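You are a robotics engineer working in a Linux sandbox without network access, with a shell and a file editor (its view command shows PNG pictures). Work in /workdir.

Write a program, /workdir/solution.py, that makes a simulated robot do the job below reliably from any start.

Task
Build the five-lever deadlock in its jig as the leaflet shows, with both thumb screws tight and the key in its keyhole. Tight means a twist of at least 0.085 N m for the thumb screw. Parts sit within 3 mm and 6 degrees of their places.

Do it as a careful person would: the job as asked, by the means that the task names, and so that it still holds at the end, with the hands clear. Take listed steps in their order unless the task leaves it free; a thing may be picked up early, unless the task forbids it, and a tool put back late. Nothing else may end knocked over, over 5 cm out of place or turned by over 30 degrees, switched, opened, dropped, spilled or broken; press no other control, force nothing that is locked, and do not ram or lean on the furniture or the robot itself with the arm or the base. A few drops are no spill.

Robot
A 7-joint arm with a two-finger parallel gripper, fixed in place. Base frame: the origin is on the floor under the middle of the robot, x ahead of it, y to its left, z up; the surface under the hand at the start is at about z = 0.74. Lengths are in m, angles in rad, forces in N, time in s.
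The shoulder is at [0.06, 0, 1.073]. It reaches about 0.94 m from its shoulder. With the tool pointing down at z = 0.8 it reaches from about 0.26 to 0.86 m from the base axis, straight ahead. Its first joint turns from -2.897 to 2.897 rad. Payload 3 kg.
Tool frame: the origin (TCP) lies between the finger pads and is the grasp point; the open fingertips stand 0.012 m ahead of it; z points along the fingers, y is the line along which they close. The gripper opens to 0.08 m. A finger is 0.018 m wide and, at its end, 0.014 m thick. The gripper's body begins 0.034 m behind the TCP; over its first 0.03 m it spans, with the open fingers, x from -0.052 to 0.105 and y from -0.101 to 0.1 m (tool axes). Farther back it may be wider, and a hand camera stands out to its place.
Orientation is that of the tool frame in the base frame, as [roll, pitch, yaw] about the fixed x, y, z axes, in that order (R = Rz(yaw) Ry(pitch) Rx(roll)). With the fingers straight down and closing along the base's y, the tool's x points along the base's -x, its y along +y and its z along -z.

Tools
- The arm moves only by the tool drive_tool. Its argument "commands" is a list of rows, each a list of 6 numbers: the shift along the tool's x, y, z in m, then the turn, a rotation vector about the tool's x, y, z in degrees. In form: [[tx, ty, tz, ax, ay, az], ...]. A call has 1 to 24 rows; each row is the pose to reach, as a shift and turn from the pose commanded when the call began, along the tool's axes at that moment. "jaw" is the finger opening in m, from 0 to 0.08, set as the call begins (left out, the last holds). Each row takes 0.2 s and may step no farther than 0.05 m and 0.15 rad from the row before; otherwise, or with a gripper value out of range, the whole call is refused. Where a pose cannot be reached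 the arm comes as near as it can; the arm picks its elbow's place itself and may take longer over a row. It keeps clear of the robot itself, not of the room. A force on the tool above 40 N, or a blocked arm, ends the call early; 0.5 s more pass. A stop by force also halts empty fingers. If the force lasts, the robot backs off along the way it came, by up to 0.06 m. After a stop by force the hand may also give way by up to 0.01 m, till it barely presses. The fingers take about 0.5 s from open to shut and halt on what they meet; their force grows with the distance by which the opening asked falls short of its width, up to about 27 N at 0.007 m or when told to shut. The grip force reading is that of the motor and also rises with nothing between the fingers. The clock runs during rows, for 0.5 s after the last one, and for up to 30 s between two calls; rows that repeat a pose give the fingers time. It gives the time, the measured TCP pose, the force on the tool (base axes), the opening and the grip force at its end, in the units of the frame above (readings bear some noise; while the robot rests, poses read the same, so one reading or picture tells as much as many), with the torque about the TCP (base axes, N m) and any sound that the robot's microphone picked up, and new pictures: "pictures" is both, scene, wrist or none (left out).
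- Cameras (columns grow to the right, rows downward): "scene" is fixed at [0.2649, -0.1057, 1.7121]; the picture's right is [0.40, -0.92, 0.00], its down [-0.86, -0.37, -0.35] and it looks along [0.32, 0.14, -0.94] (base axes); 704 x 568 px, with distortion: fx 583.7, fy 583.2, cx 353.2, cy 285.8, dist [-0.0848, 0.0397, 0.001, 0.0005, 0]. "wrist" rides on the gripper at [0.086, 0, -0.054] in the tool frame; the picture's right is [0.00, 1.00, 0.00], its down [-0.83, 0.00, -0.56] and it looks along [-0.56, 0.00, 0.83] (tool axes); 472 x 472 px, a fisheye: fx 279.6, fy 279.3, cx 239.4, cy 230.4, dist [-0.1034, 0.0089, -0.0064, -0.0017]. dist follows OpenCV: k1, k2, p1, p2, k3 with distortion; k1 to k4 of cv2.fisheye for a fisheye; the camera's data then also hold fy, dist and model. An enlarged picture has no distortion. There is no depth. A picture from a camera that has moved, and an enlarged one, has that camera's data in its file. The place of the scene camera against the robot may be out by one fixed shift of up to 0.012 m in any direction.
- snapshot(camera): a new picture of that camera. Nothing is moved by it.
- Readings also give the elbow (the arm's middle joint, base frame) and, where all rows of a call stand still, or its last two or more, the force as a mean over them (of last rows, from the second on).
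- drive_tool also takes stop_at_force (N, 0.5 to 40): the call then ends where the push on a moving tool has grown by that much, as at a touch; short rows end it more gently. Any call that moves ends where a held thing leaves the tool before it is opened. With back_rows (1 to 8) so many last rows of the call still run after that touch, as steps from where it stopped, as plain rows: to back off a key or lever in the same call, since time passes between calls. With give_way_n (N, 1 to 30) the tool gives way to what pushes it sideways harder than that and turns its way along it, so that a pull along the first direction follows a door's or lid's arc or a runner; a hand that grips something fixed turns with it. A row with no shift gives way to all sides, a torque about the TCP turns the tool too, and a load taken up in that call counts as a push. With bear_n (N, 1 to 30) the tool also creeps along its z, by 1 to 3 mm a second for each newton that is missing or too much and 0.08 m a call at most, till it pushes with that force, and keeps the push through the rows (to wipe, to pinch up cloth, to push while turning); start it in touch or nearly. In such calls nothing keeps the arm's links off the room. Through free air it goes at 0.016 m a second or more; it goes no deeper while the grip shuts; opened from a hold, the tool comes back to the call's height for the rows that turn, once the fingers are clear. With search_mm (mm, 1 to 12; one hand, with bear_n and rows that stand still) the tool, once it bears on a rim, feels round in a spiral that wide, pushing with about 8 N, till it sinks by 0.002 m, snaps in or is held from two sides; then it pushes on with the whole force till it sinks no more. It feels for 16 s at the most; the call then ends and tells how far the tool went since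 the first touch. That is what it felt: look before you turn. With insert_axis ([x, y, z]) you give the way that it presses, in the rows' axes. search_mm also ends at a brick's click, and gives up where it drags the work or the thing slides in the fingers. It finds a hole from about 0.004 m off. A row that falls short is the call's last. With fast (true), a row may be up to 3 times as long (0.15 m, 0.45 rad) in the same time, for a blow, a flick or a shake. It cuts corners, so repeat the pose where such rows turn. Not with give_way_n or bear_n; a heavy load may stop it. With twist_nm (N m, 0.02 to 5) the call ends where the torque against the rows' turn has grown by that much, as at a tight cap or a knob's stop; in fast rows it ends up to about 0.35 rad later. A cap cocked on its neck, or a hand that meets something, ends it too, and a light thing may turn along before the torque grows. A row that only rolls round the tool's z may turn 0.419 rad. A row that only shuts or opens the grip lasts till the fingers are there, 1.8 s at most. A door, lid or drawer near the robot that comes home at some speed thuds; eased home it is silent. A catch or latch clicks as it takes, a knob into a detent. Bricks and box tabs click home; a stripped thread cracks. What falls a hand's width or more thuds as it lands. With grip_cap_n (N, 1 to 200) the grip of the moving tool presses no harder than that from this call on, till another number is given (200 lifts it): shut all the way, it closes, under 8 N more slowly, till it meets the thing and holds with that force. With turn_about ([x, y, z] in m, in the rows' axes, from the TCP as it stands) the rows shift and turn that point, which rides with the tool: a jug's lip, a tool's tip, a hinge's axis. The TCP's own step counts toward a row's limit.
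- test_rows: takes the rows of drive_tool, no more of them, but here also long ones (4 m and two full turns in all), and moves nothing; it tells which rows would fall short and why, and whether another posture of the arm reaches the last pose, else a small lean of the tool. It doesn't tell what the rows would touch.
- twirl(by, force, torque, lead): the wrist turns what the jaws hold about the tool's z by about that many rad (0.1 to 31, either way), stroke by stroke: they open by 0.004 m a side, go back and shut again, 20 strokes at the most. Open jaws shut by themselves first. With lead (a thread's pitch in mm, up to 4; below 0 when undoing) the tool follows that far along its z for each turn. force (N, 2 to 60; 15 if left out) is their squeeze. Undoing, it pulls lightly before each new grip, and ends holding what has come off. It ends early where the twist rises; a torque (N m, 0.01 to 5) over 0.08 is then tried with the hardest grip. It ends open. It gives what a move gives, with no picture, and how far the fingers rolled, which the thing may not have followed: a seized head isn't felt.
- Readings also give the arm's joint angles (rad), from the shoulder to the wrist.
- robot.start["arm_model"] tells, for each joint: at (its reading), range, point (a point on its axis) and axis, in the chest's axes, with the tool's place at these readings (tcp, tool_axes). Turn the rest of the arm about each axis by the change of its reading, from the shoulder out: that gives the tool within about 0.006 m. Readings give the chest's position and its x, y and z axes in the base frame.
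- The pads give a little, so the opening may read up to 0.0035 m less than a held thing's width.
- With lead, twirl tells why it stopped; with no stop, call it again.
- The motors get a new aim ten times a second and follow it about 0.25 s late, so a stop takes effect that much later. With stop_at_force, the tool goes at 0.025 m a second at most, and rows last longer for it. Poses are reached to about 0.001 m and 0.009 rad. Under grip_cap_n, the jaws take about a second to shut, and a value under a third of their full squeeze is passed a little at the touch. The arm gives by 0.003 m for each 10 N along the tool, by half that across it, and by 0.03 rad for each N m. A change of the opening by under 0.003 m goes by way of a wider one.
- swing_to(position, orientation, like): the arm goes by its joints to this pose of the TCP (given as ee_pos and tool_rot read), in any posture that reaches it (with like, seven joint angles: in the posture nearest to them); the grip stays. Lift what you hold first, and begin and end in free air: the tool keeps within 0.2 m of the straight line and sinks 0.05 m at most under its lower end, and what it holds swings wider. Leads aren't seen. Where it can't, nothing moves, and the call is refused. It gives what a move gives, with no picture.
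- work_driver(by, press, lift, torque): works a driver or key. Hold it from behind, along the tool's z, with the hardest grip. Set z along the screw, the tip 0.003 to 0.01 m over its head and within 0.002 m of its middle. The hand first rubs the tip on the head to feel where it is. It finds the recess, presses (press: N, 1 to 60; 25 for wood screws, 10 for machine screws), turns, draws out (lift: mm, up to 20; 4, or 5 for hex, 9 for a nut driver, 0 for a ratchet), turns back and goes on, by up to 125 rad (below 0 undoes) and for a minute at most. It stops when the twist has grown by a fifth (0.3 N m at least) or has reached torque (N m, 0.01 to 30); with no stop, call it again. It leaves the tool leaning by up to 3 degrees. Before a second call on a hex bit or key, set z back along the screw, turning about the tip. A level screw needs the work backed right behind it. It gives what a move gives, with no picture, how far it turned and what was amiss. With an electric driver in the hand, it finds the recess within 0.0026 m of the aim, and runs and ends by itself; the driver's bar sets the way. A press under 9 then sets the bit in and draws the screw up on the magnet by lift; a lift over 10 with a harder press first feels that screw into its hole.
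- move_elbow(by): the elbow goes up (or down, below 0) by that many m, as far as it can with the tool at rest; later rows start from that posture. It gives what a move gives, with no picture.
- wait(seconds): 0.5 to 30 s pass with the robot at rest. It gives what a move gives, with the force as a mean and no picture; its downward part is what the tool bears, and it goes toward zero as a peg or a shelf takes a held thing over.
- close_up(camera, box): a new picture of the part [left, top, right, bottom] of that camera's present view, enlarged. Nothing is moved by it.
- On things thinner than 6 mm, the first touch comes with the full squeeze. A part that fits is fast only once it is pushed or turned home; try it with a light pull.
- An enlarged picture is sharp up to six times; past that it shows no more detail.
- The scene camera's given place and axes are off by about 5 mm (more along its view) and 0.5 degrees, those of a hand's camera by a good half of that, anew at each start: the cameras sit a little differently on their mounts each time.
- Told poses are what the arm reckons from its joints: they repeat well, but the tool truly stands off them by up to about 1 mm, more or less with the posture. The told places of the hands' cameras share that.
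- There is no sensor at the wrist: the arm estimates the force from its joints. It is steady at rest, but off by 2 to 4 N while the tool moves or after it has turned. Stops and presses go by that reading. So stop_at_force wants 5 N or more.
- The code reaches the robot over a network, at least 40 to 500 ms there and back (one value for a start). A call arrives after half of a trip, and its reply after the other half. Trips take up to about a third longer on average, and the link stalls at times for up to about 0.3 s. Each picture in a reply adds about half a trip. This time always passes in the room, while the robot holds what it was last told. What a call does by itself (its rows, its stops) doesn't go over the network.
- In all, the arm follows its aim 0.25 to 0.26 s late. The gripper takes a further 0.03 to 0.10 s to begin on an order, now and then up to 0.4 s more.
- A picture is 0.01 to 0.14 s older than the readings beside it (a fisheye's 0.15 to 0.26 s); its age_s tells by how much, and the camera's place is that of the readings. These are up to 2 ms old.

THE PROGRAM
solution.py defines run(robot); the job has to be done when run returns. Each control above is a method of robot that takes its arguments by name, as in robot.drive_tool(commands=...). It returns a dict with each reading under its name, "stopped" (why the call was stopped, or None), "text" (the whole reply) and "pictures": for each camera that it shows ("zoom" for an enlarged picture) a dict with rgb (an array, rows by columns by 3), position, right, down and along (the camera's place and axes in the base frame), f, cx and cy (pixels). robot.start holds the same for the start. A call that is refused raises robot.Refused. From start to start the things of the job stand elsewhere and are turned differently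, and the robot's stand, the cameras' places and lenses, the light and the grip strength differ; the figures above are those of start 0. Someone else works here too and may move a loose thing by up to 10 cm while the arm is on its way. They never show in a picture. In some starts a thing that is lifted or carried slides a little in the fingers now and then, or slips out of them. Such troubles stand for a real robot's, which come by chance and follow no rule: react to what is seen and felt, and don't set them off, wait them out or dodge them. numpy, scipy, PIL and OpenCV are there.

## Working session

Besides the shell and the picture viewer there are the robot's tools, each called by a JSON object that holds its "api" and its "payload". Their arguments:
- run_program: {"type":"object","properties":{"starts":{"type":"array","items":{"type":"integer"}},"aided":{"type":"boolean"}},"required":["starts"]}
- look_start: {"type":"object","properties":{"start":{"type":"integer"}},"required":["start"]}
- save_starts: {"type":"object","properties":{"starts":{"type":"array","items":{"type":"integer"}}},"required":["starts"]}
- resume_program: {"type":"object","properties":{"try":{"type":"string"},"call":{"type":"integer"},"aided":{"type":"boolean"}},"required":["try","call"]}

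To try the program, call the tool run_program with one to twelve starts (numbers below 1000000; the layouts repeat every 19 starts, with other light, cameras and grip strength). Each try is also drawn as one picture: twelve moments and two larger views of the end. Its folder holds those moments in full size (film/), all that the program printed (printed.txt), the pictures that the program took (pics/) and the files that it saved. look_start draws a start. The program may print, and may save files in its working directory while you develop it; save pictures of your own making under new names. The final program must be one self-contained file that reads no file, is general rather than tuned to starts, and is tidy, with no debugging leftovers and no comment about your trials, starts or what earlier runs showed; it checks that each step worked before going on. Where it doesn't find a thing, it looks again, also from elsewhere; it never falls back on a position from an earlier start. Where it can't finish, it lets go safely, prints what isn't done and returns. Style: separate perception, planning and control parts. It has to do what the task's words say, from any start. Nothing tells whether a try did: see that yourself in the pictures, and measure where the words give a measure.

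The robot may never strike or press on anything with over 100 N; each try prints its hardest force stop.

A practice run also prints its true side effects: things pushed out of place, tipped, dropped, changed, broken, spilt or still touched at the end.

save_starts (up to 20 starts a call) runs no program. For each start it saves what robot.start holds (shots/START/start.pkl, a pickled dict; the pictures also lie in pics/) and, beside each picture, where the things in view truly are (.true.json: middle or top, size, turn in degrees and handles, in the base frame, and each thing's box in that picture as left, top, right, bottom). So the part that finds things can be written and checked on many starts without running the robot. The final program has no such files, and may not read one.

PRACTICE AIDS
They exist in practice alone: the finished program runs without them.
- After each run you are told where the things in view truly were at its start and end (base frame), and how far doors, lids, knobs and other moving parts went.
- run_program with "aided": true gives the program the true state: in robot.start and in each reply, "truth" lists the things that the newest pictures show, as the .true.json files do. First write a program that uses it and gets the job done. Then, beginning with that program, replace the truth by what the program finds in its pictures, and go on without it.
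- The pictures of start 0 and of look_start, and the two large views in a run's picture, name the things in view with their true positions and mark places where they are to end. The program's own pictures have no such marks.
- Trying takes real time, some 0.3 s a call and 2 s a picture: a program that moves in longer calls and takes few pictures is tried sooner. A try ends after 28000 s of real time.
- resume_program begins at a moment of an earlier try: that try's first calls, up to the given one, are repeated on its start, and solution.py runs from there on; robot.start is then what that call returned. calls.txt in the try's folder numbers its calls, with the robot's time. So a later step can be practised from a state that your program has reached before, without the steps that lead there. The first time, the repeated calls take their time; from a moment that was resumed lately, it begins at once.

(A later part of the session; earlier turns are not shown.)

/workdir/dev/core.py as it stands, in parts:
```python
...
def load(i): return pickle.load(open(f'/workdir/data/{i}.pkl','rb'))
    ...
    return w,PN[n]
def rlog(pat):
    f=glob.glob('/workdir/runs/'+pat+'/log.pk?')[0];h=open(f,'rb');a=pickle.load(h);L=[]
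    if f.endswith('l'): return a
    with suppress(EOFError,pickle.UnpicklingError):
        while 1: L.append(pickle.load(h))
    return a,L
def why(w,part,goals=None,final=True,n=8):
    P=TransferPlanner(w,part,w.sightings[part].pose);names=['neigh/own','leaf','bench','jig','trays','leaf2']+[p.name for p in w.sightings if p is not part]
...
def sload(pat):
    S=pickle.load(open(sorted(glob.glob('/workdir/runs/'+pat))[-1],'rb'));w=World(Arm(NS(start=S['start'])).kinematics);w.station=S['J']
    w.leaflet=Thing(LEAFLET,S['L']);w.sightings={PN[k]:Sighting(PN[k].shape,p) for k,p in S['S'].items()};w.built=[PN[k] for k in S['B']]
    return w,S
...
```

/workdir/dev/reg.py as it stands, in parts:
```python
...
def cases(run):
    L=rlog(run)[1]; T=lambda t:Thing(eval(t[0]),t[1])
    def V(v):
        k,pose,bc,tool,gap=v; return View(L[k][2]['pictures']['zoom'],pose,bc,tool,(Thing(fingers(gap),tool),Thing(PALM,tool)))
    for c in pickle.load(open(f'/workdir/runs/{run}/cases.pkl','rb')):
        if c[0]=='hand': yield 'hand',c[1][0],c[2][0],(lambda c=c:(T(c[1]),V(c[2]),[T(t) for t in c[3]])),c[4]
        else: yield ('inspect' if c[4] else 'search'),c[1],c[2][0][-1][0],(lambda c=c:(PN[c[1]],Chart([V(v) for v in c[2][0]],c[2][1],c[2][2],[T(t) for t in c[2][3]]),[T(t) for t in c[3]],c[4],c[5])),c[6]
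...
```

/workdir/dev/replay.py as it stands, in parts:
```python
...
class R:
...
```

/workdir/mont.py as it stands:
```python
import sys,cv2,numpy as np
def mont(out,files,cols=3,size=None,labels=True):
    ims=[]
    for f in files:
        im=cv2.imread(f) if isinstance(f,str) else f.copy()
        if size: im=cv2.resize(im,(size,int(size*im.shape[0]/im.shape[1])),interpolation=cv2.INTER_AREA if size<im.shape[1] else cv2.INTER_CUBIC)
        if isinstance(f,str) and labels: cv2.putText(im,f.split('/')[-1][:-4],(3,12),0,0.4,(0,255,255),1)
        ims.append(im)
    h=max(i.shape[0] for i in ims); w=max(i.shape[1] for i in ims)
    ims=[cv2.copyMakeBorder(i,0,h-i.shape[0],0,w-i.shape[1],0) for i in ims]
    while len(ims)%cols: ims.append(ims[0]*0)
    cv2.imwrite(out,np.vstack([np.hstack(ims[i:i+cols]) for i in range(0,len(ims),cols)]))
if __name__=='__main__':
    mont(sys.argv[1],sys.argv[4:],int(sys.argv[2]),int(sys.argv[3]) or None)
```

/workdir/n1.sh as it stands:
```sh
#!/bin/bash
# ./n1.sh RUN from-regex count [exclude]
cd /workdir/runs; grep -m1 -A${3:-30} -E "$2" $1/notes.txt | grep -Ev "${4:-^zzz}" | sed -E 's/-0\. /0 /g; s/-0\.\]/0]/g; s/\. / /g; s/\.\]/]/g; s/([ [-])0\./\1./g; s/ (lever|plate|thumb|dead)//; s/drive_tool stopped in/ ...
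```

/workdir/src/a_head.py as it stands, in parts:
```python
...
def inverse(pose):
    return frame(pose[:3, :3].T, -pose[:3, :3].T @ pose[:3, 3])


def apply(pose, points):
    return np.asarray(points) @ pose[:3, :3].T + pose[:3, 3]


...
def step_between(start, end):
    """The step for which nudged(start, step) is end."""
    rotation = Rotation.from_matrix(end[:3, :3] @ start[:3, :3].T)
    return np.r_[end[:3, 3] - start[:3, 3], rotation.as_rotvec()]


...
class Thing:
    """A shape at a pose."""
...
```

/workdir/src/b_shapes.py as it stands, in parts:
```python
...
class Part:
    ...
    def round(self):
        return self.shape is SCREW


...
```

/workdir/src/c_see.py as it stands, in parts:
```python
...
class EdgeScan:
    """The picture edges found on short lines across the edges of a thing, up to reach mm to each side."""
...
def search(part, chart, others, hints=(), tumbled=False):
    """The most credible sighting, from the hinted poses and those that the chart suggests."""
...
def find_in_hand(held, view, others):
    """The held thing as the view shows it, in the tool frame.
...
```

```bash
cd /workdir; for d in runs/034*; do echo "$d $(grep -c FORCED $d/notes.txt) forced $(grep -c 'MISHAP' $d/notes.txt) mishaps"; done; cat > lastdrop.sh <<'X'
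#!/bin/bash
# ./lastdrop.sh RUN count [exclude]: notes from the last forced drop on
n=$(grep FORCED /workdir/runs/$1/notes.txt | tail -1 | cut -d' ' -f1); echo "== $1"; /workdir/n1.sh $1 "^$n " $2 "${3:-^zzz}" | cut -c1-120
X
chmod +x lastdrop.sh; ./lastdrop.sh 034_start78 44 "survey|hover"; ./lastdrop.sh 034_start80 30 "hover|gripped|base|above"; ./lastdrop.sh 034_start81 100 | grep -E "keep|FORCED|MISHAP"
```

```text
runs/034_start76 5 forced 9 mishaps
runs/034_start77 7 forced 10 mishaps
runs/034_start78 1 forced 6 mishaps
runs/034_start79 4 forced 10 mishaps
runs/034_start80 6 forced 6 mishaps
runs/034_start81 1 forced 2 mishaps
runs/034_start82 4 forced 9 mishaps
runs/034_start83 3 forced 6 mishaps
runs/034_start90 0 forced 2 mishaps
== 034_start78
94 c337 FORCED DROP
95 c340 MISHAP dropped
96 c346 inspect white e0.00 f0.00 [131.5 -705.8 -749.7] y45.1 t0.0
97 c350 around white e0.73 f1.00 [112.6 -15.8 .8] y18.0 t179.2
98 c354 inspect white e0.78 f0.99 [113.1 -16.3 .8] y18.4 t179.2
99 c354 PLAN white to [124 -104 -2] p11 cost54 o9 f2.3 t1/30 y7/123
101 c367 gripped err[-.1 -.2 1.5][.9 .5 .1] F[1 -1.3 3.2] gap 58.1
102 c368 gripped err[-.1 -.1 1.5][.9 .5 .1] F[.9 -1.6 3.1] gap 57.8
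103 c371 in hand white e0.78 f1.00 d[9.2 -.3 -.4][-.1 .7 -.5]
104 c372 STOPPED  row 13: the held thing left the tool F[.7, -.7, 3.9]
105 c372 MISHAP stopped in row 13: the held thing left the tool
106 c378 inspect white e0.00 f0.00 [131.5 -705.8 -749.7] y45.1 t0.0
107 c382 around white e0.00 f0.00 [131.5 -705.8 -749.7] y45.1 t0.0
108 c382 around white e0.40 f0.90 [40.6 22.7 3.4] y-166.1 t157.2
109 c386 inspect white e0.20 f0.84 [43.9 17.7 9.8] y-165.0 t159.6
119 c402 inspect white e0.83 f0.99 [297 -206.8 -7.1] y98.0 t179.3
120 c402 PLAN white to [215 -194 -7] p27 cost26 o14 f1.7 t1/1 y-82/-37
122 c414 gripped err[-.2 .4 .3][0 -.3 .1] F[.4 -.9 0] gap 56.8
123 c415 gripped err[-.3 .5 .3][0 -.3 .1] F[.3 -1.1 .2] gap 56.4
124 c418 in hand white e0.86 f1.00 d[-.4 -.2 -.4][.5 .4 -.7]
125 c433 inspect white e0.86 f0.98 [216.5 -192.9 -7.4] y144.0 t179.1
126 c433 PLAN white to [124 -104 -2] p11 cost30 o14 f2.1 t1/30 y132/123
128 c446 gripped err[.3 -.2 -.1][-.1 -.1 0] F[3.9 -1.5 9.5] gap 58.1
129 c447 gripped err[.4 -.4 .2][.2 0 .1] F[2.5 -.9 6.5] gap 57.8
130 c450 in hand white e0.88 f0.99 d[-.6 -.6 -.7][-.6 -1.3 .3]
131 c468 inspect white e0.87 f0.99 [121.2 -107.9 -2.3] y132.2 t154.3
132 c468 PLAN white to [149 -181 4] p9 cost38 o14 f11.7 t45/31 y119/77
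134 c481 gripped err[.6 -.5 .1][-.1 .1 .1] F[1.3 -3.5 6.3] gap 56.8
135 c482 gripped err[.5 -.5 0][0 .1 .2] F[1.8 -3 7.9] gap 56.4
136 c485 in hand white e0.28 f0.87 d[4.2 -1 1.9][-4.8 1.5 3.2]
137 c485 MISHAP the white does not sit in the fingers as it should
138 c502 inspect white e0.85 f1.00 [114.5 -111.7 -2.6] y113.9 t156.0
== 034_start80
228 c847 FORCED DROP
229 c850 MISHAP dropped
230 c856 inspect key e0.45 f0.96 [1.2 -16.3 -3.6] y-6.6 t3.8
231 c860 around key e0.10 f0.19 [98.5 87.2 -8.2] y93.6 t3.6
232 c860 around key e0.00 f0.00 [185.6 -655.1 -750.5] y45.3 t0.0
233 c872 survey key e0.72 f0.95 [27.9 43.1 -4] y88.7 t19.9
234 c876 inspect key e0.21 f0.95 [-13.8 -13.2 -2.4] y-119.3 t3.7
235 c888 survey key e0.77 f0.96 [28.2 43.1 -4] y88.9 t19.8
236 c892 inspect key e0.28 f0.76 [25.1 42.3 2.6] y89.8 t25.1
34 c94 FORCED DROP
35 c97 MISHAP dropped
36 c103 inspect bolt keep e0.11 f0.99 [28.6 1.3 -11.6] y0.3 t8.8
37 c107 around bolt keep e0.41 f0.91 [98.5 -23.9 -1.9] y-8.0 t95.3
38 c107 around bolt keep e0.41 f0.91 [98.5 -23.9 -1.9] y-8.0 t95.3
39 c111 inspect bolt keep e0.30 f0.89 [99.6 -24.7 -.8] y-.1 t30.7
48 c123 survey bolt keep e0.35 f0.91 [107.3 -22 -11.6] y179.9 t9.1
51 c123 survey bolt keep e0.44 f0.93 [109.2 -21.6 6.8] y180.0 t174.1
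52 c123 survey bolt keep e0.53 f0.99 [-40.1 1.2 14.1] y179.6 t173.0
55 c127 inspect bolt keep e0.50 f0.81 [-38.9 .5 21.6] y179.6 t179.6
56 c127 PLAN bolt keep to [-15 -120 8] p1 cost32 o14 f0.0 t45/25 y90/90
57 c130 hover bolt keep e0.37 f0.98 d[1.7 -.3 1.7][-.2 0 .2]
60 c144 in hand bolt keep e0.47 f0.97 d[3.4 0 -1.4][-.2 -16.6 .1]
61 c160 inspect bolt keep e0.41 f0.82 [-25.2 -120.6 -9.6] y179.6 t0.4
62 c164 around bolt keep e0.45 f0.75 [90.7 -30.2 22] y0.2 t149.1
63 c164 around bolt keep e0.45 f0.75 [91.1 -29.8 21.6] y0.2 t149.1
64 c168 inspect bolt keep e0.23 f0.57 [94 -24.4 26.9] y0.1 t150.9
73 c180 survey bolt keep e0.45 f0.99 [-26.8 -121 -9.1] y0.3 t5.2
76 c180 survey bolt keep e0.50 f0.97 [-34.5 -121 3.5] y-150.6 t95.7
77 c180 survey bolt keep e0.50 f0.97 [-34.5 -121 3.5] y-150.6 t95.7
78 c184 inspect bolt keep e0.30 f0.76 [-35.9 -118.2 -.4] y-17.3 t89.1
87 c196 survey bolt keep e0.50 f0.99 [-26.9 -121 -8.1] y180.0 t5.1
90 c196 survey bolt keep e0.54 f0.99 [-12.4 -120.3 4.8] y-66.6 t89.4
91 c196 survey bolt keep e0.54 f0.99 [-12.4 -120.3 4.8] y-66.6 t89.4
94 c200 inspect bolt keep e0.43 f0.89 [-25 -120.7 -9.5] y179.8 t0.3
95 c200 PLAN bolt keep to [67 0 0] p0 cost3 o14 f0.0 t0/0 y90/-90
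96 c202 hover bolt keep e0.44 f0.95 d[0 -.2 0][0 0 .2]
99 c216 in hand bolt keep e0.51 f0.95 d[-5.7 .7 .2][.2 29.1 .1]
100 c219 in hand bolt keep e0.52 f0.95 d[2.9 -.2 4][0 2.4 .3]
102 c220 MISHAP the place for the bolt keep is not where it was
103 c239 inspect bolt keep e0.36 f0.91 [-1.8 -99.7 -13.5] y90.3 t1.1
104 c243 around bolt keep e0.46 f0.73 [91.3 -29.5 21.1] y-180.0 t148.9
105 c243 around bolt keep e0.46 f0.73 [91.3 -29.5 21.1] y-180.0 t148.9
106 c247 inspect bolt keep e0.16 f0.52 [91 -24.8 20.2] y-179.4 t147.5
115 c259 survey bolt keep e0.46 f0.99 [-24.1 -121.4 -9] y-179.9 t5.1
118 c259 survey bolt keep e0.53 f0.98 [-19.7 -120.5 14.4] y0.4 t179.7
119 c259 survey bolt keep e0.53 f0.98 [-19.7 -120.5 14.4] y0.4 t179.7
120 c263 inspect bolt keep e0.39 f0.73 [-22 -121 11.6] y-.0 t179.8
129 c275 survey bolt keep e0.43 f0.99 [-24 -121.4 -8.4] y0.6 t4.4
132 c275 survey bolt keep e0.54 f0.99 [-19.8 -120.9 14.1] y0.6 t178.9
133 c275 survey bolt keep e0.54 f0.99 [-19.8 -120.9 14.1] y0.6 t178.9
134 c279 inspect bolt keep e0.40 f0.87 [-22 -120.9 11.7] y-.0 t179.6
```

```bash
cd /workdir && ./lastdrop.sh 034_start82 90 "survey|hover|gripped" | head -50; for s in 76 78 79 82; do grep -B3 "passed its limit" runs/034_start$s/notes.txt | cut -c1-130; echo; done
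```

```text
== 034_start82
137 c550 FORCED DROP
138 c553 MISHAP dropped
139 c559 inspect red e0.82 f1.00 [110.7 -103.3 -2.4] y121.3 t156.6
140 c559 PLAN red to [-114 -160 40] p15 cost63 o5 f10.7 t39/45 y-77/7
143 c579 MISHAP the fingers have missed the red
144 c584 inspect red e0.81 f1.00 [108.7 -103.4 -2.8] y124.3 t159.3
145 c584 PLAN red to [119 -107 -2] p11 cost29 o9 f0.2 t4/11 y113/109
149 c605 in hand red e0.58 f0.48 d[-.5 0 .1][.2 .4 -.4]
19 c49 gripped err[-0. -0.1 -0.3][-0.2 0.3 0.] F[-0.8 -0.5 0.6] gap 60.0
20 c52 in hand lock case e0.53 f0.94 d[-0.2 -0.1 -0.1][-0. -0.1 0.]
21 c54 FORCED DROP
22 c56 STOPPED drive_tool stopped in row 1: the force on the tool passed its limit at 40 N (the F[0.6, 0.4, -1.0]
23 c56 MISHAP stopped in row 1: the force on the tool passed its limit at 40 N (the readings are from after the stop); the command

179 c716 inspect white lever e0.84 f0.96 [86.2 -180.5 -7.] y82.3 t179.9
180 c716 PLAN white lever to [129. -101. -2.] p6 cost22 o14 f1.4 t0/30 y82/150
181 c718 hover white lever e0.88 f0.99 d[0.4 -0.4 0.][-0. 0. 0.1]
182 c733 STOPPED drive_tool stopped in row 1: the force on the tool passed its limit at 40 N (the F[1.4, -2.2, 3.9]
183 c733 MISHAP stopped in row 1: the force on the tool passed its limit at 40 N (the readings are from after the stop); the comma

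100 c343 inspect green lever e0.71 f0.85 [124.6 1.2 -1.8] y-2.7 t0.2
101 c343 PLAN green lever to [29. -121. -10.] p7 cost27 o5 f1.7 t0/0 y-3/-3
102 c345 hover green lever e0.84 f0.94 d[0.3 0.2 -0.][0. -0. -0.2]
103 c355 STOPPED drive_tool stopped in row 1: the force on the tool passed its limit at 40 N (the F[0.1, 1.2, -0.4]
104 c355 MISHAP stopped in row 1: the force on the tool passed its limit at 40 N (the readings are from after the stop); the comma

86 c316 inspect red lever e0.83 f1.00 [201.8 -4.3 0.8] y-3.7 t179.8
87 c316 PLAN red lever to [211. 30. 7.] p6 cost36 o14 f0.0 t20/18 y-4/-0
88 c318 hover red lever e0.84 f1.00 d[-0.2 -0. 0.][-0. 0. -0.1]
89 c333 STOPPED drive_tool stopped in row 4: the force on the tool passed its limit at 40 N (the F[-1.8, 1.7, 6.3]
90 c333 MISHAP stopped in row 4: the force on the tool passed its limit at 40 N (the readings are from after the stop); the comman
```

```bash
cd /workdir && ./n1.sh 034_start78 "^138 " 50 "survey|hover" | cut -c1-110; echo; ./n1.sh 034_start82 "^78 " 60 "survey|hover|gripped" | cut -c1-110; python mont.py pics/a.png 4 340 runs/034_start78/n{131_0,133_0,136_0}.jpg runs/034_start81/n037_{0,1}.jpg runs/034_start80/n230_{0,1}.jpg $(ls runs/034_start76/n*_1.jpg | tail -1)
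```

```text
138 c502 inspect white e0.85 f1.00 [114.5 -111.7 -2.6] y113.9 t156.0
139 c506 inspect screw 2 e0.73 f0.94 [72.3 -161 -10.5] y0.1 t0.8
140 c506 PLAN screw 2 to [50 -180 -10] p0 cost0 o14 f0.0 t0/0 y23/23
142 c519 gripped err[.2 0 -.5][-.1 .2 0] F[.8 -.2 4.1] gap 12.9
143 c520 gripped err[.2 0 -.5][-.1 .2 0] F[.8 -.3 3.8] gap 12.9
144 c523 in hand screw 2 e0.84 f0.99 d[.2 -.7 -1.3][-.3 .3 0]
145 c539 inspect white e0.85 f0.99 [114.5 -111.9 -2.6] y113.9 t155.9
146 c539 PLAN white to [117 -180 4] p9 cost56 o14 f7.5 t49/30 y101/60
148 c552 gripped err[.2 .1 .3][.2 -.4 .4] F[3.4 -1.3 4] gap 58.1
149 c553 gripped err[.1 0 .3][.2 -.4 .4] F[3.5 -1.7 3.4] gap 57.8
150 c556 in hand white e0.82 f0.99 d[-.1 -.6 -.2][-.1 -.7 .1]
151 c574 inspect white e0.24 f0.72 [114.4 -178.7 3.9] y66.5 t122.1
152 c578 around white e0.69 f0.86 [108.5 -176.1 -6.8] y67.8 t179.7
153 c582 inspect white e0.83 f0.95 [108.8 -176.2 -7.3] y67.8 t179.7
154 c582 PLAN white to [124 -104 -2] p7 cost28 o14 f2.6 t0/30 y68/135
156 c594 gripped err[.2 0 0][-.1 .4 -.1] F[1.5 -1.2 4.9] gap 56.8
157 c595 gripped err[.3 .1 -.1][-.1 .4 -.1] F[1.3 -1.2 4.9] gap 56.4
158 c598 in hand white e0.82 f1.00 d[0 -.7 -.1][-.3 -.1 -.1]
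159 c615 inspect white e0.86 f0.99 [122 -108.2 -2.2] y132.3 t153.4
160 c619 inspect screw 2 e0.70 f0.96 [49.5 -180.3 -10.3] y112.7 t0.8
161 c619 PLAN screw 2 to [25 -180 -10] p0 cost0 o14 f0.0 t0/0 y33/33
163 c631 gripped err[-.4 .1 -.3][0 0 0] F[3.3 -.8 3.4] gap 12.9
164 c632 gripped err[-.4 .1 -.4][0 0 0] F[3.5 -1 3.8] gap 12.6
165 c635 in hand screw 2 e0.86 f0.98 d[.3 -.3 -.4][-.3 .4 0]
166 c651 inspect white e0.86 f1.00 [122.1 -108.4 -2.1] y132.3 t153.4
167 c651 PLAN white to [109 -168 40] p15 cost69 o5 f9.1 t37/45 y-65/-32
169 c664 gripped err[.4 .7 1.6][-.6 -.2 0] F[-.2 -2.5 0] gap 51.7
170 c666 MISHAP the fingers have missed the white
171 c671 inspect white e0.83 f0.99 [117 -104.9 -2.5] y132.8 t156.0
172 c671 PLAN white to [99 -181 4] p5 cost49 o5 f13.6 t44/34 y133/88
174 c685 gripped err[.2 -.4 1.7][.1 .3 .3] F[2.4 -2 4.8] gap 56.8
175 c686 gripped err[.2 -.4 1.7][.1 .3 .3] F[2.4 -2.1 5.1] gap 56.4
176 c689 in hand white e0.84 f0.99 d[.1 -.2 0][0 -.6 0]
177 c708 inspect white e0.21 f0.46 [95.4 -183.8 13.5] y82.4 t123.0
178 c712 around white e0.67 f0.85 [85.8 -180.5 -7.7] y82.4 t177.6
179 c716 inspect white e0.84 f0.96 [86.2 -180.5 -7] y82.3 t179.9
180 c716 PLAN white to [129 -101 -2] p6 cost22 o14 f1.4 t0/30 y82/150
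182 c733 STOPPED  row 1: the force on the tool passed its limit at 40 N (the F[1.4, -2.2, 3.9]
183 c733 MISHAP stopped in row 1: the force on the tool passed its limit at 40 N (the readings are from after 

78 c279 around red e0.74 f1.00 [205.7 -15.2 .5] y1.2 t178.0
79 c283 inspect red e0.83 f1.00 [205.9 -15.3 .8] y1.1 t179.8
80 c283 PLAN red to [211 30 7] p6 cost36 o14 f0.0 t20/18 y1/-0
83 c303 MISHAP the fingers have missed the red
84 c308 inspect red e0.00 f0.00 [179.5 -556.8 -750.4] y89.7 t0.0
85 c312 around red e0.71 f1.00 [201.8 -4 -.1] y-3.9 t178.9
86 c316 inspect red e0.83 f1.00 [201.8 -4.3 .8] y-3.7 t179.8
87 c316 PLAN red to [211 30 7] p6 cost36 o14 f0.0 t20/18 y-4/-0
89 c333 STOPPED  row 4: the force on the tool passed its limit at 40 N (the F[-1.8, 1.7, 6.3]
90 c333 MISHAP stopped in row 4: the force on the tool passed its limit at 40 N (the readings are from after t
91 c339 inspect red e0.77 f1.00 [200.3 3.8 .6] y-11.4 t179.5
92 c339 PLAN red to [124 -104 -2] p22 cost33 o5 f2.5 t1/30 y-11/135
96 c355 in hand red e0.85 f1.00 d[.4 .1 -.6][0 .6 0]
97 c375 inspect red e0.82 f1.00 [118.9 -109.9 -2.2] y126.9 t154.4
98 c375 PLAN red to [-14 -161 40] p15 cost67 o5 f12.0 t37/46 y-71/8
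101 c390 MISHAP the fingers have missed the red
102 c395 inspect red e0.81 f1.00 [114 -105.3 -2.4] y128.2 t156.6
103 c399 inspect screw 1 e0.45 f0.96 [37.8 -119.1 22.2] y92.2 t178.8
104 c399 PLAN screw 1 to [35 -120 4] p1 cost13 o14 f2.9 t49/20 y123/92
108 c419 in hand screw 1 e0.35 f1.00 d[0 .1 .2][.1 .9 .1]
109 c438 inspect red e0.81 f1.00 [114.2 -105.2 -2.3] y128.2 t156.6
110 c442 inspect screw 1 e0.69 f0.96 [7 -120.7 -3.4] y93.2 t90.2
111 c442 PLAN screw 1 to [-10 -141 -3] p1 cost8 o14 f0.7 t0/0 y93/93
115 c458 in hand screw 1 e0.79 f0.98 d[-.3 .1 -.6][0 -.3 -.1]
116 c474 inspect red e0.81 f1.00 [114.2 -105.2 -2.4] y128.2 t156.5
117 c478 inspect screw 2 e0.69 f0.96 [84.3 -153.7 -9.9] y91.1 t0.4
118 c478 PLAN screw 2 to [-50 -180 -10] p0 cost0 o14 f0.0 t0/0 y34/54
122 c494 in hand screw 2 e0.79 f0.98 d[.1 .1 -.1][-.1 .6 0]
123 c495 FORCED DROP
124 c498 MISHAP dropped
125 c504 inspect red e0.81 f1.00 [114 -105.4 -2.4] y128.2 t156.5
126 c504 PLAN red to [-112 -177 5] p9 cost66 o5 f9.9 t48/31 y115/119
129 c520 MISHAP the fingers have missed the red
130 c528 inspect red e0.83 f1.00 [110.8 -103.4 -2.3] y121.4 t156.4
131 c532 inspect white e0.80 f0.96 [124.9 -49.5 7.2] y-.0 t44.9
132 c532 PLAN white to [211 20 8] p6 cost26 o14 f0.0 t20/25 y-0/-0
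136 c549 in hand white e0.79 f0.76 d[.3 .5 -.2][.9 1.5 -.3]
137 c550 FORCED DROP
138 c553 MISHAP dropped
```

View /workdir/pics/a.png

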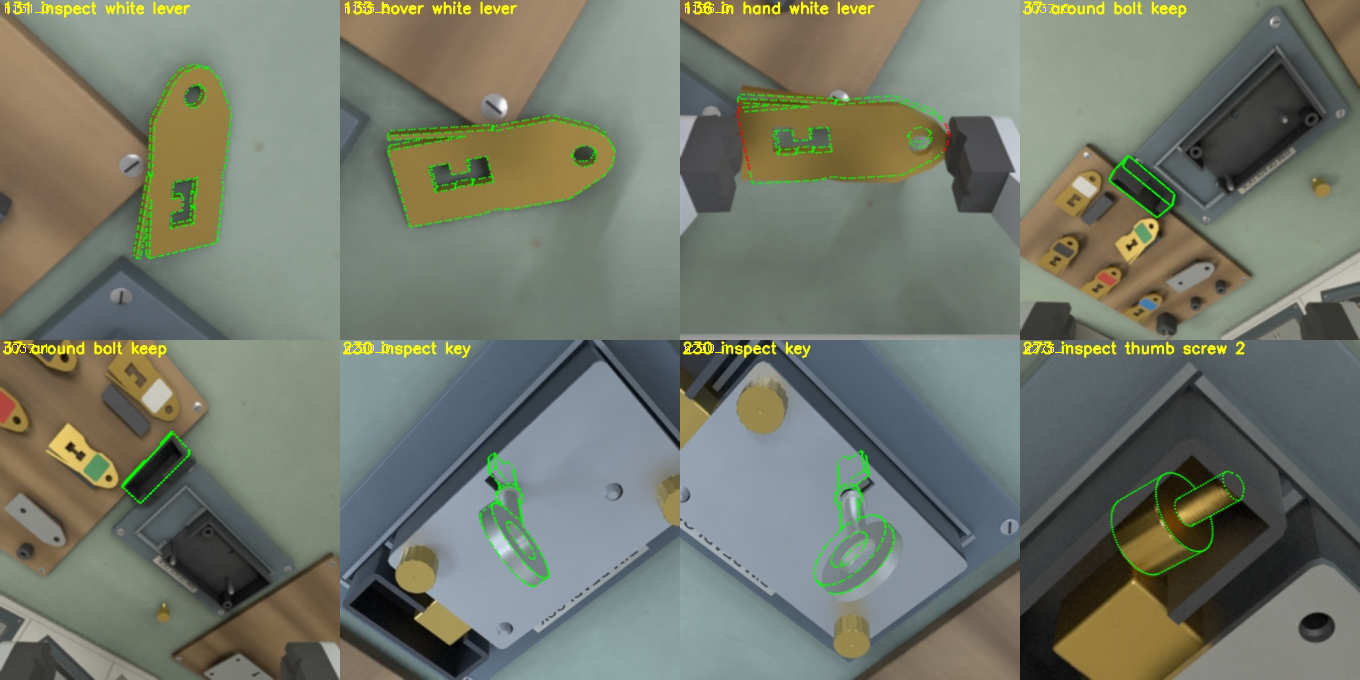

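```bash
cd /workdir/dev && cat > calls.py <<'X'
from core import *
run=sys.argv[1];st,L=rlog(run);J=sload(run+'/s00*')[0].station
np.set_printoptions(precision=1)
for k in range(int(sys.argv[2]),int(sys.argv[3])):
    n,kw,r=L[k]
    if isinstance(r,str) or 'commands' not in kw: print(k,n);continue
    print(k,len(kw['commands']),kw.get('jaw') and round(kw['jaw']*1e3,1),apply(inverse(J),1e3*np.array(r['ee_pos'])),'F',np.array(r['contact_force'])@J[:3,:3],'g',round(1e3*r['finger_gap'],1),r['grip_force'],(r['stopped'] or '')[:30])
X
python calls.py 034_start78 727 735; python calls.py 034_start79 351 357; python calls.py 034_start82 327 335; python - <<'X'
from core import *
st,L=rlog('034_start90');print(np.array(st['arm_model']['range']))
X
```

```text
727 2 None [  89.8 -159.     1.9] F [ 5.3 -0.8  9.2] g 71.7 0.0 
728 2 None [  89.8 -159.     1.9] F [ 5.2 -0.7  9.2] g 71.7 0.4 
729 2 None [  89.7 -159.1    1.9] F [ 4.2  1.1 11.2] g 71.4 0.1 
730 2 None [  89.7 -159.1    1.9] F [ 4.2  1.4 11.4] g 71.4 0.1 
731 2 None [  89.7 -159.1    1.9] F [ 4.4  1.3 11.3] g 71.4 0.0 
732 4 51.0 [  88.8 -159.7    1.9] F [ 2.5 -0.6  3.9] g 56.8 22.2 stopped in row 1: the force on
733 4 64.0 [  88.9 -159.8    1.9] F [ 3.3 -1.3  4.9] g 63.6 0.1 
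734 4 None [  89.3 -159.8   26.7] F [ 3.3 -1.6  2.1] g 63.6 0.0 
351 2 None [145.5  -0.1  11.6] F [-1.7  0.1 -2.4] g 63.0 0.1 
352 2 None [145.6  -0.1  10.8] F [-1.   0.6 -2.9] g 63.0 0.0 
353 2 None [145.5  -0.2   9.9] F [-1.2  1.2 -1. ] g 63.0 0.1 
354 4 51.0 [145.3  -0.1  10. ] F [-1.2  0.1 -0.4] g 56.9 23.4 stopped in row 1: the force on
355 4 64.0 [147.5  -0.3   9.9] F [ 0.6  0.4 -0.2] g 63.7 0.0 
356 4 None [144.9  -0.2  34.7] F [ 1.1  0.5 -1.8] g 63.7 0.0 
327 2 None [222.7  -4.7  12.1] F [-2.6 -2.2  7.7] g 71.6 0.0 
328 2 None [222.7  -4.7  12.1] F [-2.6 -2.3  7.8] g 71.6 0.0 
329 2 None [222.7  -4.7  12.1] F [-3.2 -3.  10.5] g 71.6 0.1 
330 2 None [222.8  -4.3  12.1] F [-0.4 -2.3 11.6] g 71.6 0.1 
331 2 None [223.   -4.4  12.1] F [-4.  -2.2 11.3] g 71.3 0.1 
332 4 51.0 [223.6  -5.4  13.1] F [-1.7 -1.8  6.3] g 51.3 0.6 stopped in row 4: the force on
333 4 64.0 [223.6  -5.8  12.2] F [-0.4 -1.   4.8] g 64.3 0.4 
334 4 None [224.   -5.5  36.5] F [-0.7 -1.2  1.8] g 64.3 0.0 
[[-2.86  2.86]
 [-1.73  1.73]
 [-2.86  2.86]
 [ 0.1   3.04]
 [-2.86  2.86]
 [-0.58  3.12]
 [-3.65  2.08]]
```

```bash
cd /workdir/dev && cat > drops.py <<'X'
from core import *
import re
for d in sorted(glob.glob('/workdir/runs/'+sys.argv[1])):
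    if not glob.glob(d+'/log.pk?') or not glob.glob(d+'/s00*'): continue
    run=d.split('/')[-1];N=open(d+'/notes.txt').read().splitlines()
    ev=[i for i,l in enumerate(N) if 'FORCED' in l or ('STOPPED' in l and 'left the tool' in l)]
    if not ev: continue
    st,L=rlog(run);J=sload(run+'/s00*')[0].station
    for i in ev:
        c=int(N[i].split()[1][1:]);r=L[c-1][2];p=apply(inverse(J),1e3*np.array(r['ee_pos']))
        pl=[l for l in N[:i] if 'PLAN' in l][-1];name=re.search('PLAN (.*?) to',pl).group(1)
        nxt=next((l for l in N[i:] if 'inspect '+name in l and float(re.search(r' e([\d.]+)',l).group(1))>.5),'')
        print(run[-5:],'F' if 'FORCED' in N[i] else 'R',name,p.round(),'->',nxt[nxt.find('['):])
X
python drops.py '034*'
```

```text
art76 F lock case [ 0.  0. 46.] -> [-0.1 -0.6 0.] y-0.0 t0.1
art76 F dead bolt [ 40. 154.  64.] -> [35.2 108.4 -10.] y84.1 t0.2
art76 R red lever [222.  19.  48.] -> [209. 13.9 8.] y8.6 t0.9
art76 F white lever [-14.   5.  45.] -> [-25.9 5.6 8.4] y-1.0 t1.4
art76 F blue lever [-14.   6.  47.] -> [-25.9 5.9 10.8] y-1.0 t1.3
art76 R black lever [ 73. -14.  52.] -> [171. -7.7 0.7] y-4.7 t179.5
art76 R spacer plate [34. 29. 54.] -> [112.7 58.8 -1.8] y-21.0 t1.1
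art76 F thumb screw 2 [  48. -107.   55.] -> [79. -120.5 10.2] y87.3 t179.6
art77 R lock case [ -72. -150.   60.] -> [-91.4 -187.7 -9.8] y-152.8 t0.0
art77 F bolt keep [57. 70. 60.] -> [57.6 67.7 -9.5] y86.7 t0.1
art77 F dead bolt [43. -5. 61.] -> [6.2 -20.7 21.3] y22.5 t0.4
art77 F blue lever [152.  59.  55.] -> [137. 59.3 0.6] y-2.2 t0.6
art77 F green lever [103.  16.  53.] -> [87.7 16.4 5.4] y-1.7 t3.3
art77 R green lever [101.  16.  23.] -> [87.6 16.9 5.8] y-3.4 t3.1
art77 R spacer plate [156.  81.  52.] -> [124.9 97.4 3.6] y0.2 t25.7
art77 F cover plate [-111.   67.   54.] -> [-122.5 67.1 4.3] y3.5 t11.5
art77 F thumb screw 1 [172.  23. 110.] -> [169.6 -17.5 18.4] y43.7 t179.6
art77 F key [214. 118. 108.] -> [218. 118.2 -2.] y-2.4 t0.3
art78 F white lever [125. -35.  52.] -> [113.1 -16.3 0.8] y18.4 t179.2
art78 R white lever [119. -52.  56.] -> [297. -206.8 -7.1] y98.0 t179.3
art79 F red lever [128.  15.  54.] -> [114.8 5.6 5.1] y-0.6 t33.7
art79 F white lever [223.  21.  54.] -> [210. 20.7 8.5] y0.2 t0.7
art79 F black lever [11.  2. 51.] -> [-0.6 4. 20.] y-4.3 t2.2
art79 F spacer plate [127.  73.  53.] -> [108.2 57.8 -1.8] y-4.4 t1.0
art80 F dead bolt [ -9. -34.  64.] -> [-40.1 -10.4 21.] y-37.1 t0.5
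art80 F red lever [231.  27.  54.] -> [210.2 20.1 8.1] y-0.2 t0.4
art80 F black lever [34. -3. 52.] -> [20.4 -2.2 20.4] y1.2 t8.3
art80 F spacer plate [ 7. 17. 54.] -> [-8.4 15.1 18.9] y-0.7 t11.0
art80 F thumb screw 2 [70. 70. 64.] -> [67.2 62.3 -10.7] y44.1 t13.6
art80 F key [ -1. -17. 107.] -> 
art81 F bolt keep [ 57. -21.  60.] -> 
art82 F dead bolt [55.  7. 57.] -> [12.7 5.7 3.] y-0.2 t0.4
art82 F red lever [231.  16.  57.] -> [205.9 -15.3 0.8] y1.1 t179.8
art82 F thumb screw 2 [ -50. -180.   33.] -> 
art82 F white lever [222.  19.  56.] -> 
art83 F thumb screw 2 [ 19. -68.  64.] -> [21.7 -70.6 -10.] y93.4 t1.2
art83 F lock case [-61. -34.  61.] -> [-62.7 -34.5 4.2] y14.6 t6.8
art83 R red lever [33.  9. 54.] -> [144.5 22.4 14.6] y-166.5 t157.4
art83 F white lever [125. -36.  53.] -> [105.3 -32.6 -1.2] y27.4 t4.0
```

```bash
cd /workdir; ./lastdrop.sh 034_start76 34 "survey|hover|gripped|base|above"; n=$(grep "seat thumb screw 1" runs/034_start83/notes.txt | cut -d' ' -f1); echo == 83; ./n1.sh 034_start83 "^$n " 30 "survey|hover|gripped|base|above" | cut -c1-120
```

```text
== 034_start76
247 c890 FORCED DROP
248 c893 MISHAP dropped
249 c899 inspect screw 2 e0.27 f0.60 [63.8 -138.2 11.8] y142.6 t97.0
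250 c903 around screw 2 e0.60 f0.85 [79.5 -120.9 11.3] y86.1 t179.1
251 c907 inspect screw 2 e0.60 f0.97 [79 -120.5 10.2] y87.3 t179.6
252 c907 PLAN screw 2 to [93 -133 4] p4 cost18 o14 f4.5 t25/44 y52/42
256 c923 in hand screw 2 e0.58 f0.90 d[.3 .2 -1.2][-.1 .3 .1]
257 c941 inspect screw 2 e0.73 f0.96 [89.6 -130.5 -3.7] y42.1 t90.5
258 c941 PLAN screw 2 to [40 -22 12] p2 cost25 o14 f8.2 t21/70 y42/149
262 c957 in hand screw 2 e0.82 f1.00 d[-1.2 -.6 5.6][.1 11.6 .2]
263 c960 in hand screw 2 e0.93 f1.00 d[-.1 0 -.2][0 -.7 0]
266 c974 down 4.5 True err[-.1 .1 6.1][0 -.1 -.2] F[-.6 2.2 3.9] gap 13.3
267 c976 in hand screw 2 e0.93 f1.00 d[0 0 0][0 -.1 -.1]
268 c985 inspect screw 2 e0.26 f0.87 [53 13.1 20.3] y12.8 t95.0
269 c989 around screw 2 e0.00 f0.00 [82.1 -605.9 -750.7] y90.0 t0.0
270 c989 around screw 2 e0.52 f0.89 [65.9 -27.5 13.6] y176.5 t106.0
271 c993 inspect screw 2 e0.47 f0.90 [64.9 -27.6 14.7] y176.0 t107.2
272 c993 MISHAP the hand cannot get at the screw 2
273 c998 inspect screw 2 e0.47 f0.86 [64.8 -27.2 13.7] y173.2 t106.5
== 83
223 c790 seat screw 1 e0.67 f0.91 d[-.6 .4 -.2][0 0 -2]
224 c794 inspect screw 2 e0.23 f0.84 [56.2 -1.2 1.9] y91.6 t12.1
225 c798 around screw 2 e0.79 f0.91 [21.4 -70.5 -11.4] y89.8 t1.9
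226 c802 inspect screw 2 e0.68 f0.95 [21.7 -70.6 -10] y93.4 t1.2
227 c802 PLAN screw 2 to [42 -21 12] p0 cost5 o14 f0.5 t0/0 y12/10
229 c804 MISHAP the screw 2 is no longer where it was
230 c809 inspect screw 2 e0.00 f0.00 [-17.2 -606.1 -750.5] y90.1 t0.0
231 c813 around screw 2 e0.70 f0.88 [49.5 -171.5 -4.3] y-170.0 t87.5
232 c817 inspect screw 2 e0.66 f0.98 [49.4 -171.6 -3.6] y-170.0 t89.6
233 c817 PLAN screw 2 to [42 -21 12] p1 cost29 o14 f8.2 t20/70 y190/150
237 c834 in hand screw 2 e0.87 f1.00 d[-.8 -.1 4.4][0 10.2 -.1]
238 c837 in hand screw 2 e0.88 f1.00 d[-.2 0 -.3][0 -1 0]
241 c847 down 5.9 True err[.1 .1 7.6][.1 0 -.3] F[1.8 3.7 6.7] gap 12.9
242 c849 in hand screw 2 e0.93 f1.00 d[-.1 .1 -.1][-.1 -.4 -.1]
243 c856 inspect screw 2 e0.51 f0.91 [64.2 -7.4 32.9] y85.9 t160.6
244 c856 PLAN push screw 2 [66 -11 48] to [66 -25 42] t0 y-8
245 c875 inspect screw 2 e0.25 f0.91 [67.9 -15.5 36.1] y90.0 t172.5
246 c879 around screw 2 e0.00 f0.00 [-17.2 -606.1 -750.5] y90.1 t0.0
247 c879 around screw 2 e0.68 f0.86 [67.8 -17.3 2.4] y85.4 t19.0
248 c883 inspect screw 2 e0.69 f0.96 [68.3 -17.3 2.8] y88.2 t19.9
249 c883 PLAN push screw 2 [67 -14 40] to [61 -4 34] t0 y-8
250 c902 inspect screw 2 e0.70 f0.92 [67.5 -16.5 2.8] y94.5 t23.8
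251 c902 PLAN push screw 2 [66 -12 40] to [73 -1 34] t0 y-8
252 c921 inspect screw 2 e0.70 f0.91 [67.6 -16.6 2.4] y83.3 t23.8
253 c921 PLAN push screw 2 [68 -12 39] to [62 -2 33] t0 y-8
```

```bash
cd /workdir && python mont.py pics/a.png 4 340 runs/034_start76/n{259_0,262_0,263_0,267_0}.jpg runs/034_start83/n{234_0,237_0,239_0,242_0}.jpg; cd dev; python calls.py 034_start76 948 958;  python calls.py 034_start76 968 980
```

```text
948 2 None [ 101.2 -143.     8.4] F [-1.3  0.9 -1. ] g 27.8 0.0 
949 2 None [ 100.9 -142.8    7.5] F [-1.6 -0.  -0.2] g 27.8 0.0 
950 2 None [ 101.2 -143.     6.4] F [-1.   0.1 -0.6] g 27.8 0.1 
951 2 None [ 101.3 -143.     5.5] F [-1.7  0.5 -1.3] g 27.8 0.0 
952 4 7.0 [ 101.2 -143.     5.5] F [-1.5  1.3 -1.1] g 13.3 14.3 
953 4 0.0 [ 101.2 -143.     5.5] F [-1.7  1.4 -1.1] g 13.3 15.4 
954 3 None [ 101.2 -143.    11.6] F [-1.2 -0.  -2.3] g 13.3 15.2 
955 6 None [ 100.8 -143.2   31.5] F [-0.8  1.1 -3. ] g 13.3 15.5 
956 close_up
957 20 None [ 55.8 -64.8  63.9] F [-0.5  1.2 -1.4] g 13.3 15.2 
968 2 None [ 36.1 -30.6  46.8] F [-0.9  1.7 -0.1] g 13.3 14.7 
969 2 None [ 35.4 -31.3  46.8] F [-1.4  1.3 -1.5] g 13.3 15.2 
970 2 None [ 35.4 -31.4  44.1] F [0.1 1.5 0.3] g 13.3 15.0 
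971 2 None [ 35.5 -31.2  43.3] F [-0.9  0.6  0.3] g 13.3 14.9 
972 2 None [ 35.7 -30.8  41. ] F [-0.3  1.3 -0.9] g 13.3 15.3 
973 2 None [ 35.5 -30.8  40.6] F [-0.6  2.2  3.9] g 13.3 14.8 
974 2 None [ 35.5 -30.8  40.7] F [-0.4  2.6 -0.5] g 13.3 15.0 
975 close_up
976 4 20.0 [ 35.6 -30.8  40.7] F [-0.5  2.1 -0.6] g 20.3 0.2 
977 4 None [ 35.7 -30.6  65.7] F [-1.   0.8 -0.9] g 20.3 0.1 
978 20 80.0 [ 14.  -60.6 181.7] F [-1.9  0.1 -0.8] g 80.0 0.1 
979 16 80.0 [ -0.4 -79.9 259.4] F [-1.3  0.6 -0.1] g 80.0 0.0 
```

View /workdir/pics/a.png

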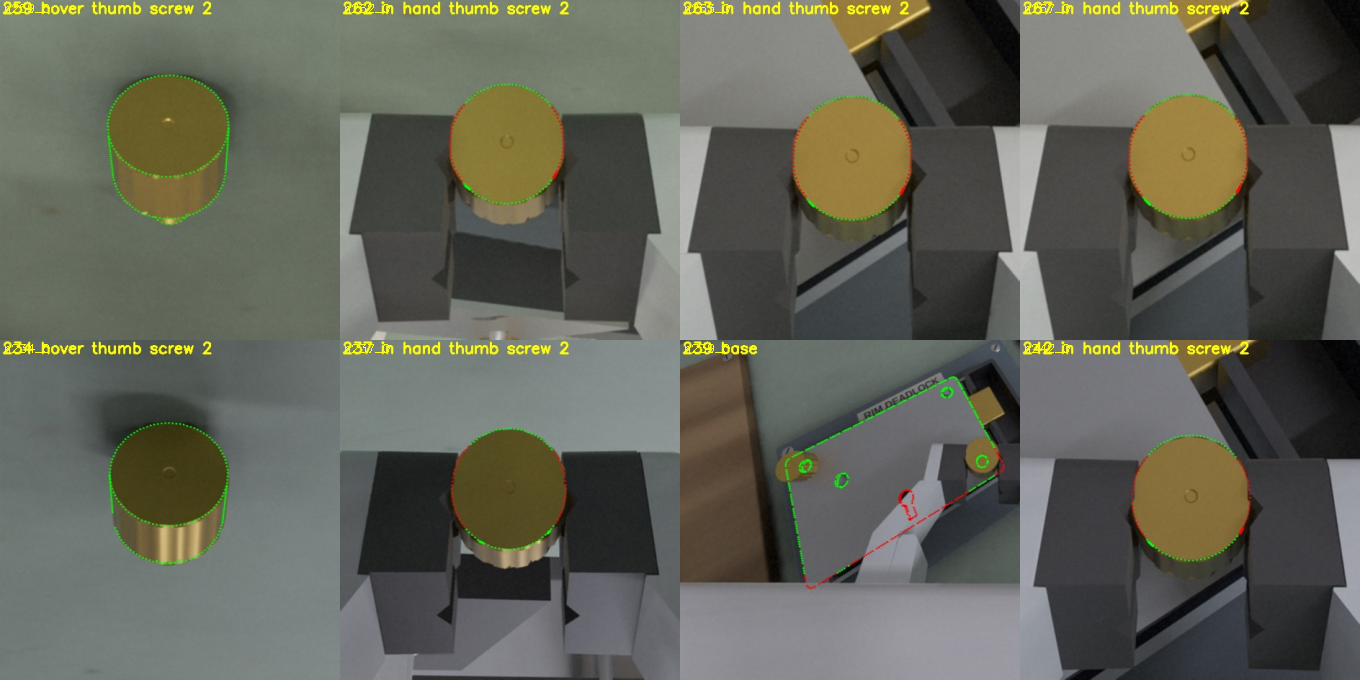

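```bash
cd /workdir/dev && cat replay.py reg.py | cut -c1-240; ls -la cases.pkl; ls ../runs/*/cases.pkl 2>/dev/null | wc -l
```

```text
import os;os.environ['OMP_NUM_THREADS']=os.environ['OPENBLAS_NUM_THREADS']='1'
import glob,pickle,sys
exec(open(f'/workdir/runs/{sys.argv[1]}/solution.py').read().split('# ---- dev hooks')[0]); NOTE=lambda *a:0
NAMES={id(v):k for k,v in list(globals().items()) if isinstance(v,Shape)}; NAMES.update({id(v):f'LEVERS["{k}"]' for k,v in LEVERS.items()})
th=lambda t:(NAMES[id(t.shape)],t.pose)
class End(BaseException): pass
class R:
    class Refused(Exception): pass
    def __init__(s,st,L): s.start,s.L,s.k=st,L,0
    def __getattr__(s,n):
        def g(**kw):
            if s.k>=len(s.L) or s.L[s.k][0]!=n: raise End()
            r=s.L[s.k][2]; s.k+=1
            if isinstance(r,str): raise s.Refused(r)
            return r
        return g
_look=Cameras.look
def look(self,*a):
    v=_look(self,*a); v.k=self.robot.k-1; v.gap=round(self.arm.gap); return v
Cameras.look=look
vw=lambda v:(v.k,v.pose,v.bench_colour,v.tool,v.gap)
_f=find_in_hand
def find_in_hand(held,view,others):
    r=_f(held,view,others); C.append(('hand',th(held),vw(view),[th(t) for t in others],(r.pose,r.edges,r.faces))); return r
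_s=search; _c=Chart.__init__
def ci(self,views,plane,half,ignored=()): _c(self,views,plane,half,ignored); self.ign=ignored
Chart.__init__=ci
def search(part,chart,others,hints=(),tumbled=False):
    r=_s(part,chart,others,hints,tumbled); C.append(('search',part.name,([vw(v) for v in chart.views],chart.plane,chart.half_size,[th(t) for t in chart.ign]),[th(t) for t in others],hints,tumbled,(r.pose,r.edges,r.faces))); return r
for run_ in sys.argv[1:]:
    C=[]; r=R(*pickle.load(open(f'/workdir/runs/{run_}/log.pkl','rb')))
    r.L=r.L[:{'022_start54':907,'022_start1':582}.get(run_)]
    try: run(r)
    except End: pass
    print(run_,r.k,len(r.L),len(C),flush=True); pickle.dump(C,open(f'/workdir/runs/{run_}/cases.pkl','wb'))
from core import *
def cases(run):
    L=rlog(run)[1]; T=lambda t:Thing(eval(t[0]),t[1])
    def V(v):
        k,pose,bc,tool,gap=v; return View(L[k][2]['pictures']['zoom'],pose,bc,tool,(Thing(fingers(gap),tool),Thing(PALM,tool)))
    for c in pickle.load(open(f'/workdir/runs/{run}/cases.pkl','rb')):
        if c[0]=='hand': yield 'hand',c[1][0],c[2][0],(lambda c=c:(T(c[1]),V(c[2]),[T(t) for t in c[3]])),c[4]
        else: yield ('inspect' if c[4] else 'search'),c[1],c[2][0][-1][0],(lambda c=c:(PN[c[1]],Chart([V(v) for v in c[2][0]],c[2][1],c[2][2],[T(t) for t in c[2][3]]),[T(t) for t in c[3]],c[4],c[5])),c[6]
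def hand(run):
    out=[]
    for kind,name,k,args,old in cases(run):
        if kind!='hand': continue
        a=args(); r=find_in_hand(*a); P=np.array([0,0,10.])
        d=lambda p:np.r_[apply(p@inverse(a[0].pose),P)[[0,2]]-[0,10],np.degrees(step_between(a[0].pose,p)[4])]
        if np.abs(d(r.pose)-d(old[0]))[:2].max()>.8 or abs(d(r.pose)[2]-d(old[0])[2])>1.5 or np.abs(d(r.pose)[:2]).max()>1.2: out.append(f"{run[9:]} {k} {name[:12]} {d(old[0]).round(1)}{old[1]:.2f} {d(r.pose).round(1)}{r.edges:.2f}")
    return out
def srch(run):
    out=[]
    for kind,name,k,args,old in cases(run):
        if kind=='hand' or (len(sys.argv)>2 and sys.argv[2] not in name+kind): continue
        a=args(); r=search(*a); o=Thing(r.shape,old[0]); J=inverse(a[2][0].pose)
        if np.linalg.norm(o.middle-r.middle)>(2 if kind=='inspect' else 10) or abs(o.tilt-r.tilt)>(5 if kind=='inspect' else 40) or above_ground(r,a[2],a[1].views[0])<.8: out.append(f"{run[9:]} {k} {kind} {name[:13]} {apply(J,o.middle).roun
    return out
if __name__=='__main__':
    from multiprocessing import Pool
    for o in Pool(2).imap(eval(sys.argv[1]),[f.split('/')[-2] for f in sorted(glob.glob('/workdir/runs/*/cases.pkl'))]):
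        for l in o: print(' '.join(l.split()).replace('[ ','[').replace('. ',' '))
11ls: cannot access 'cases.pkl': No such file or directory
```

```bash
cd /workdir/dev && python - <<'X'
s=open('replay.py').read()
s=s.replace("for run_ in sys.argv[1:]:","""def rlog(pat):
    f=glob.glob('/workdir/runs/'+pat+'/log.pk?')[0];h=open(f,'rb');a=pickle.load(h);L=[]
    if f.endswith('l'): return a
    with suppress(EOFError,pickle.UnpicklingError):
        while 1: L.append(pickle.load(h))
    return a,L
for run_ in sys.argv[1:]:""").replace("R(*pickle.load(open(f'/workdir/runs/{run_}/log.pkl','rb')))","R(*rlog(run_)); _RNG=[]")
s=s.replace("NAMES={id","_src=open(f'/workdir/runs/{sys.argv[1]}/solution.py').read()\nif '_RNG = []' in _src: exec(_src[_src.index('_RNG = []'):])\nNAMES={id",1)
open('replay.py','w').write(s)
X
(timeout 560 python replay.py 034_start81 034_start80 034_start79 > r1.txt 2>&1 &) ; timeout 560 python replay.py 034_start76 034_start77 > r2.txt 2>&1; cat r1.txt r2.txt | tail
```

```text
Not fitted: bolt keep, dead bolt, red lever, white lever, blue lever, black lever, green lever, spacer plate, cover plate, thumb screw 1, thumb screw 2, key.
034_start81 281 281 108
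Stopped: the key cannot be found.
Not fitted: key.
034_start80 894 894 96
The lock is built.
034_start79 995 995 103
Stopped: no grip.
Not fitted: thumb screw 2, key.
034_start76 1000 1000 124
```

```bash
cd /workdir/dev; cat > t.py <<'X'
from reg import *
import core
for kind,name,k,args,old in cases('034_start76'):
    if kind=='hand' and name=='SCREW':
        held,view,others=args();f0=core.fit;P=np.array([0,0,10.]);out=[]
        def f(*a):
            r=f0(*a);p=inverse(view.tool)@r.pose
            out.append(f"{np.r_[apply(p@inverse(held.pose),P)[[0,2]]-[0,10],np.degrees(step_between(held.pose,p)[4])].round(1)}e{r.edges:.2f} n{len(EdgeScan(r,[view],others,1.5,220))}");return r
        core.fit=f;find_in_hand(held,view,others);core.fit=f0
        print(k,len(EdgeScan(Thing(held.shape,view.tool@held.pose),[view],others,1.5,220)),out[:7])
X
python t.py
```

```text
124 118 ['[-0.4 -0.5  0.8]e0.80 n119', '[ 0.6 -1.3  0.5]e0.85 n118']
764 117 ['[-0.3 -0.4  0.4]e0.80 n118', '[ 0.4 -1.   0.2]e0.83 n118']
766 118 ['[-0. -0. -0.]e0.86 n118', '[-0.2  0.1 -0. ]e0.87 n118']
780 82 ['[0. 0. 1.]e0.86 n83', '[0.1 0.  1.1]e0.86 n83']
888 156 ['[-0.1 -0.2  1.5]e0.41 n159', '[-2.2  0.5 -6.2]e0.43 n170', '[-3.4  0.9 -8. ]e0.51 n171', '[-3.8  1.4 -7.1]e0.48 n150', '[-2.9  0.9 -5.7]e0.51 n151', '[ -3.6   0.2 -16.2]e0.47 n171', '[-3.7  1.4 -6. ]e0.47 n151']
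922 175 ['[-0.5 -0.7  0.1]e0.55 n169', '[ 0.3 -1.2  0.3]e0.58 n171']
956 81 ['[-0.2 -0.3 -0.9]e0.64 n81', '[-2.4  3.1 11.6]e0.82 n74']
959 74 ['[-0.  -0.  -0.7]e0.93 n74', '[ 0.1 -0.1 -1. ]e0.93 n74']
975 74 ['[ 0.   0.  -0.1]e0.93 n74', '[ 0.   0.  -0.1]e0.93 n74']
```

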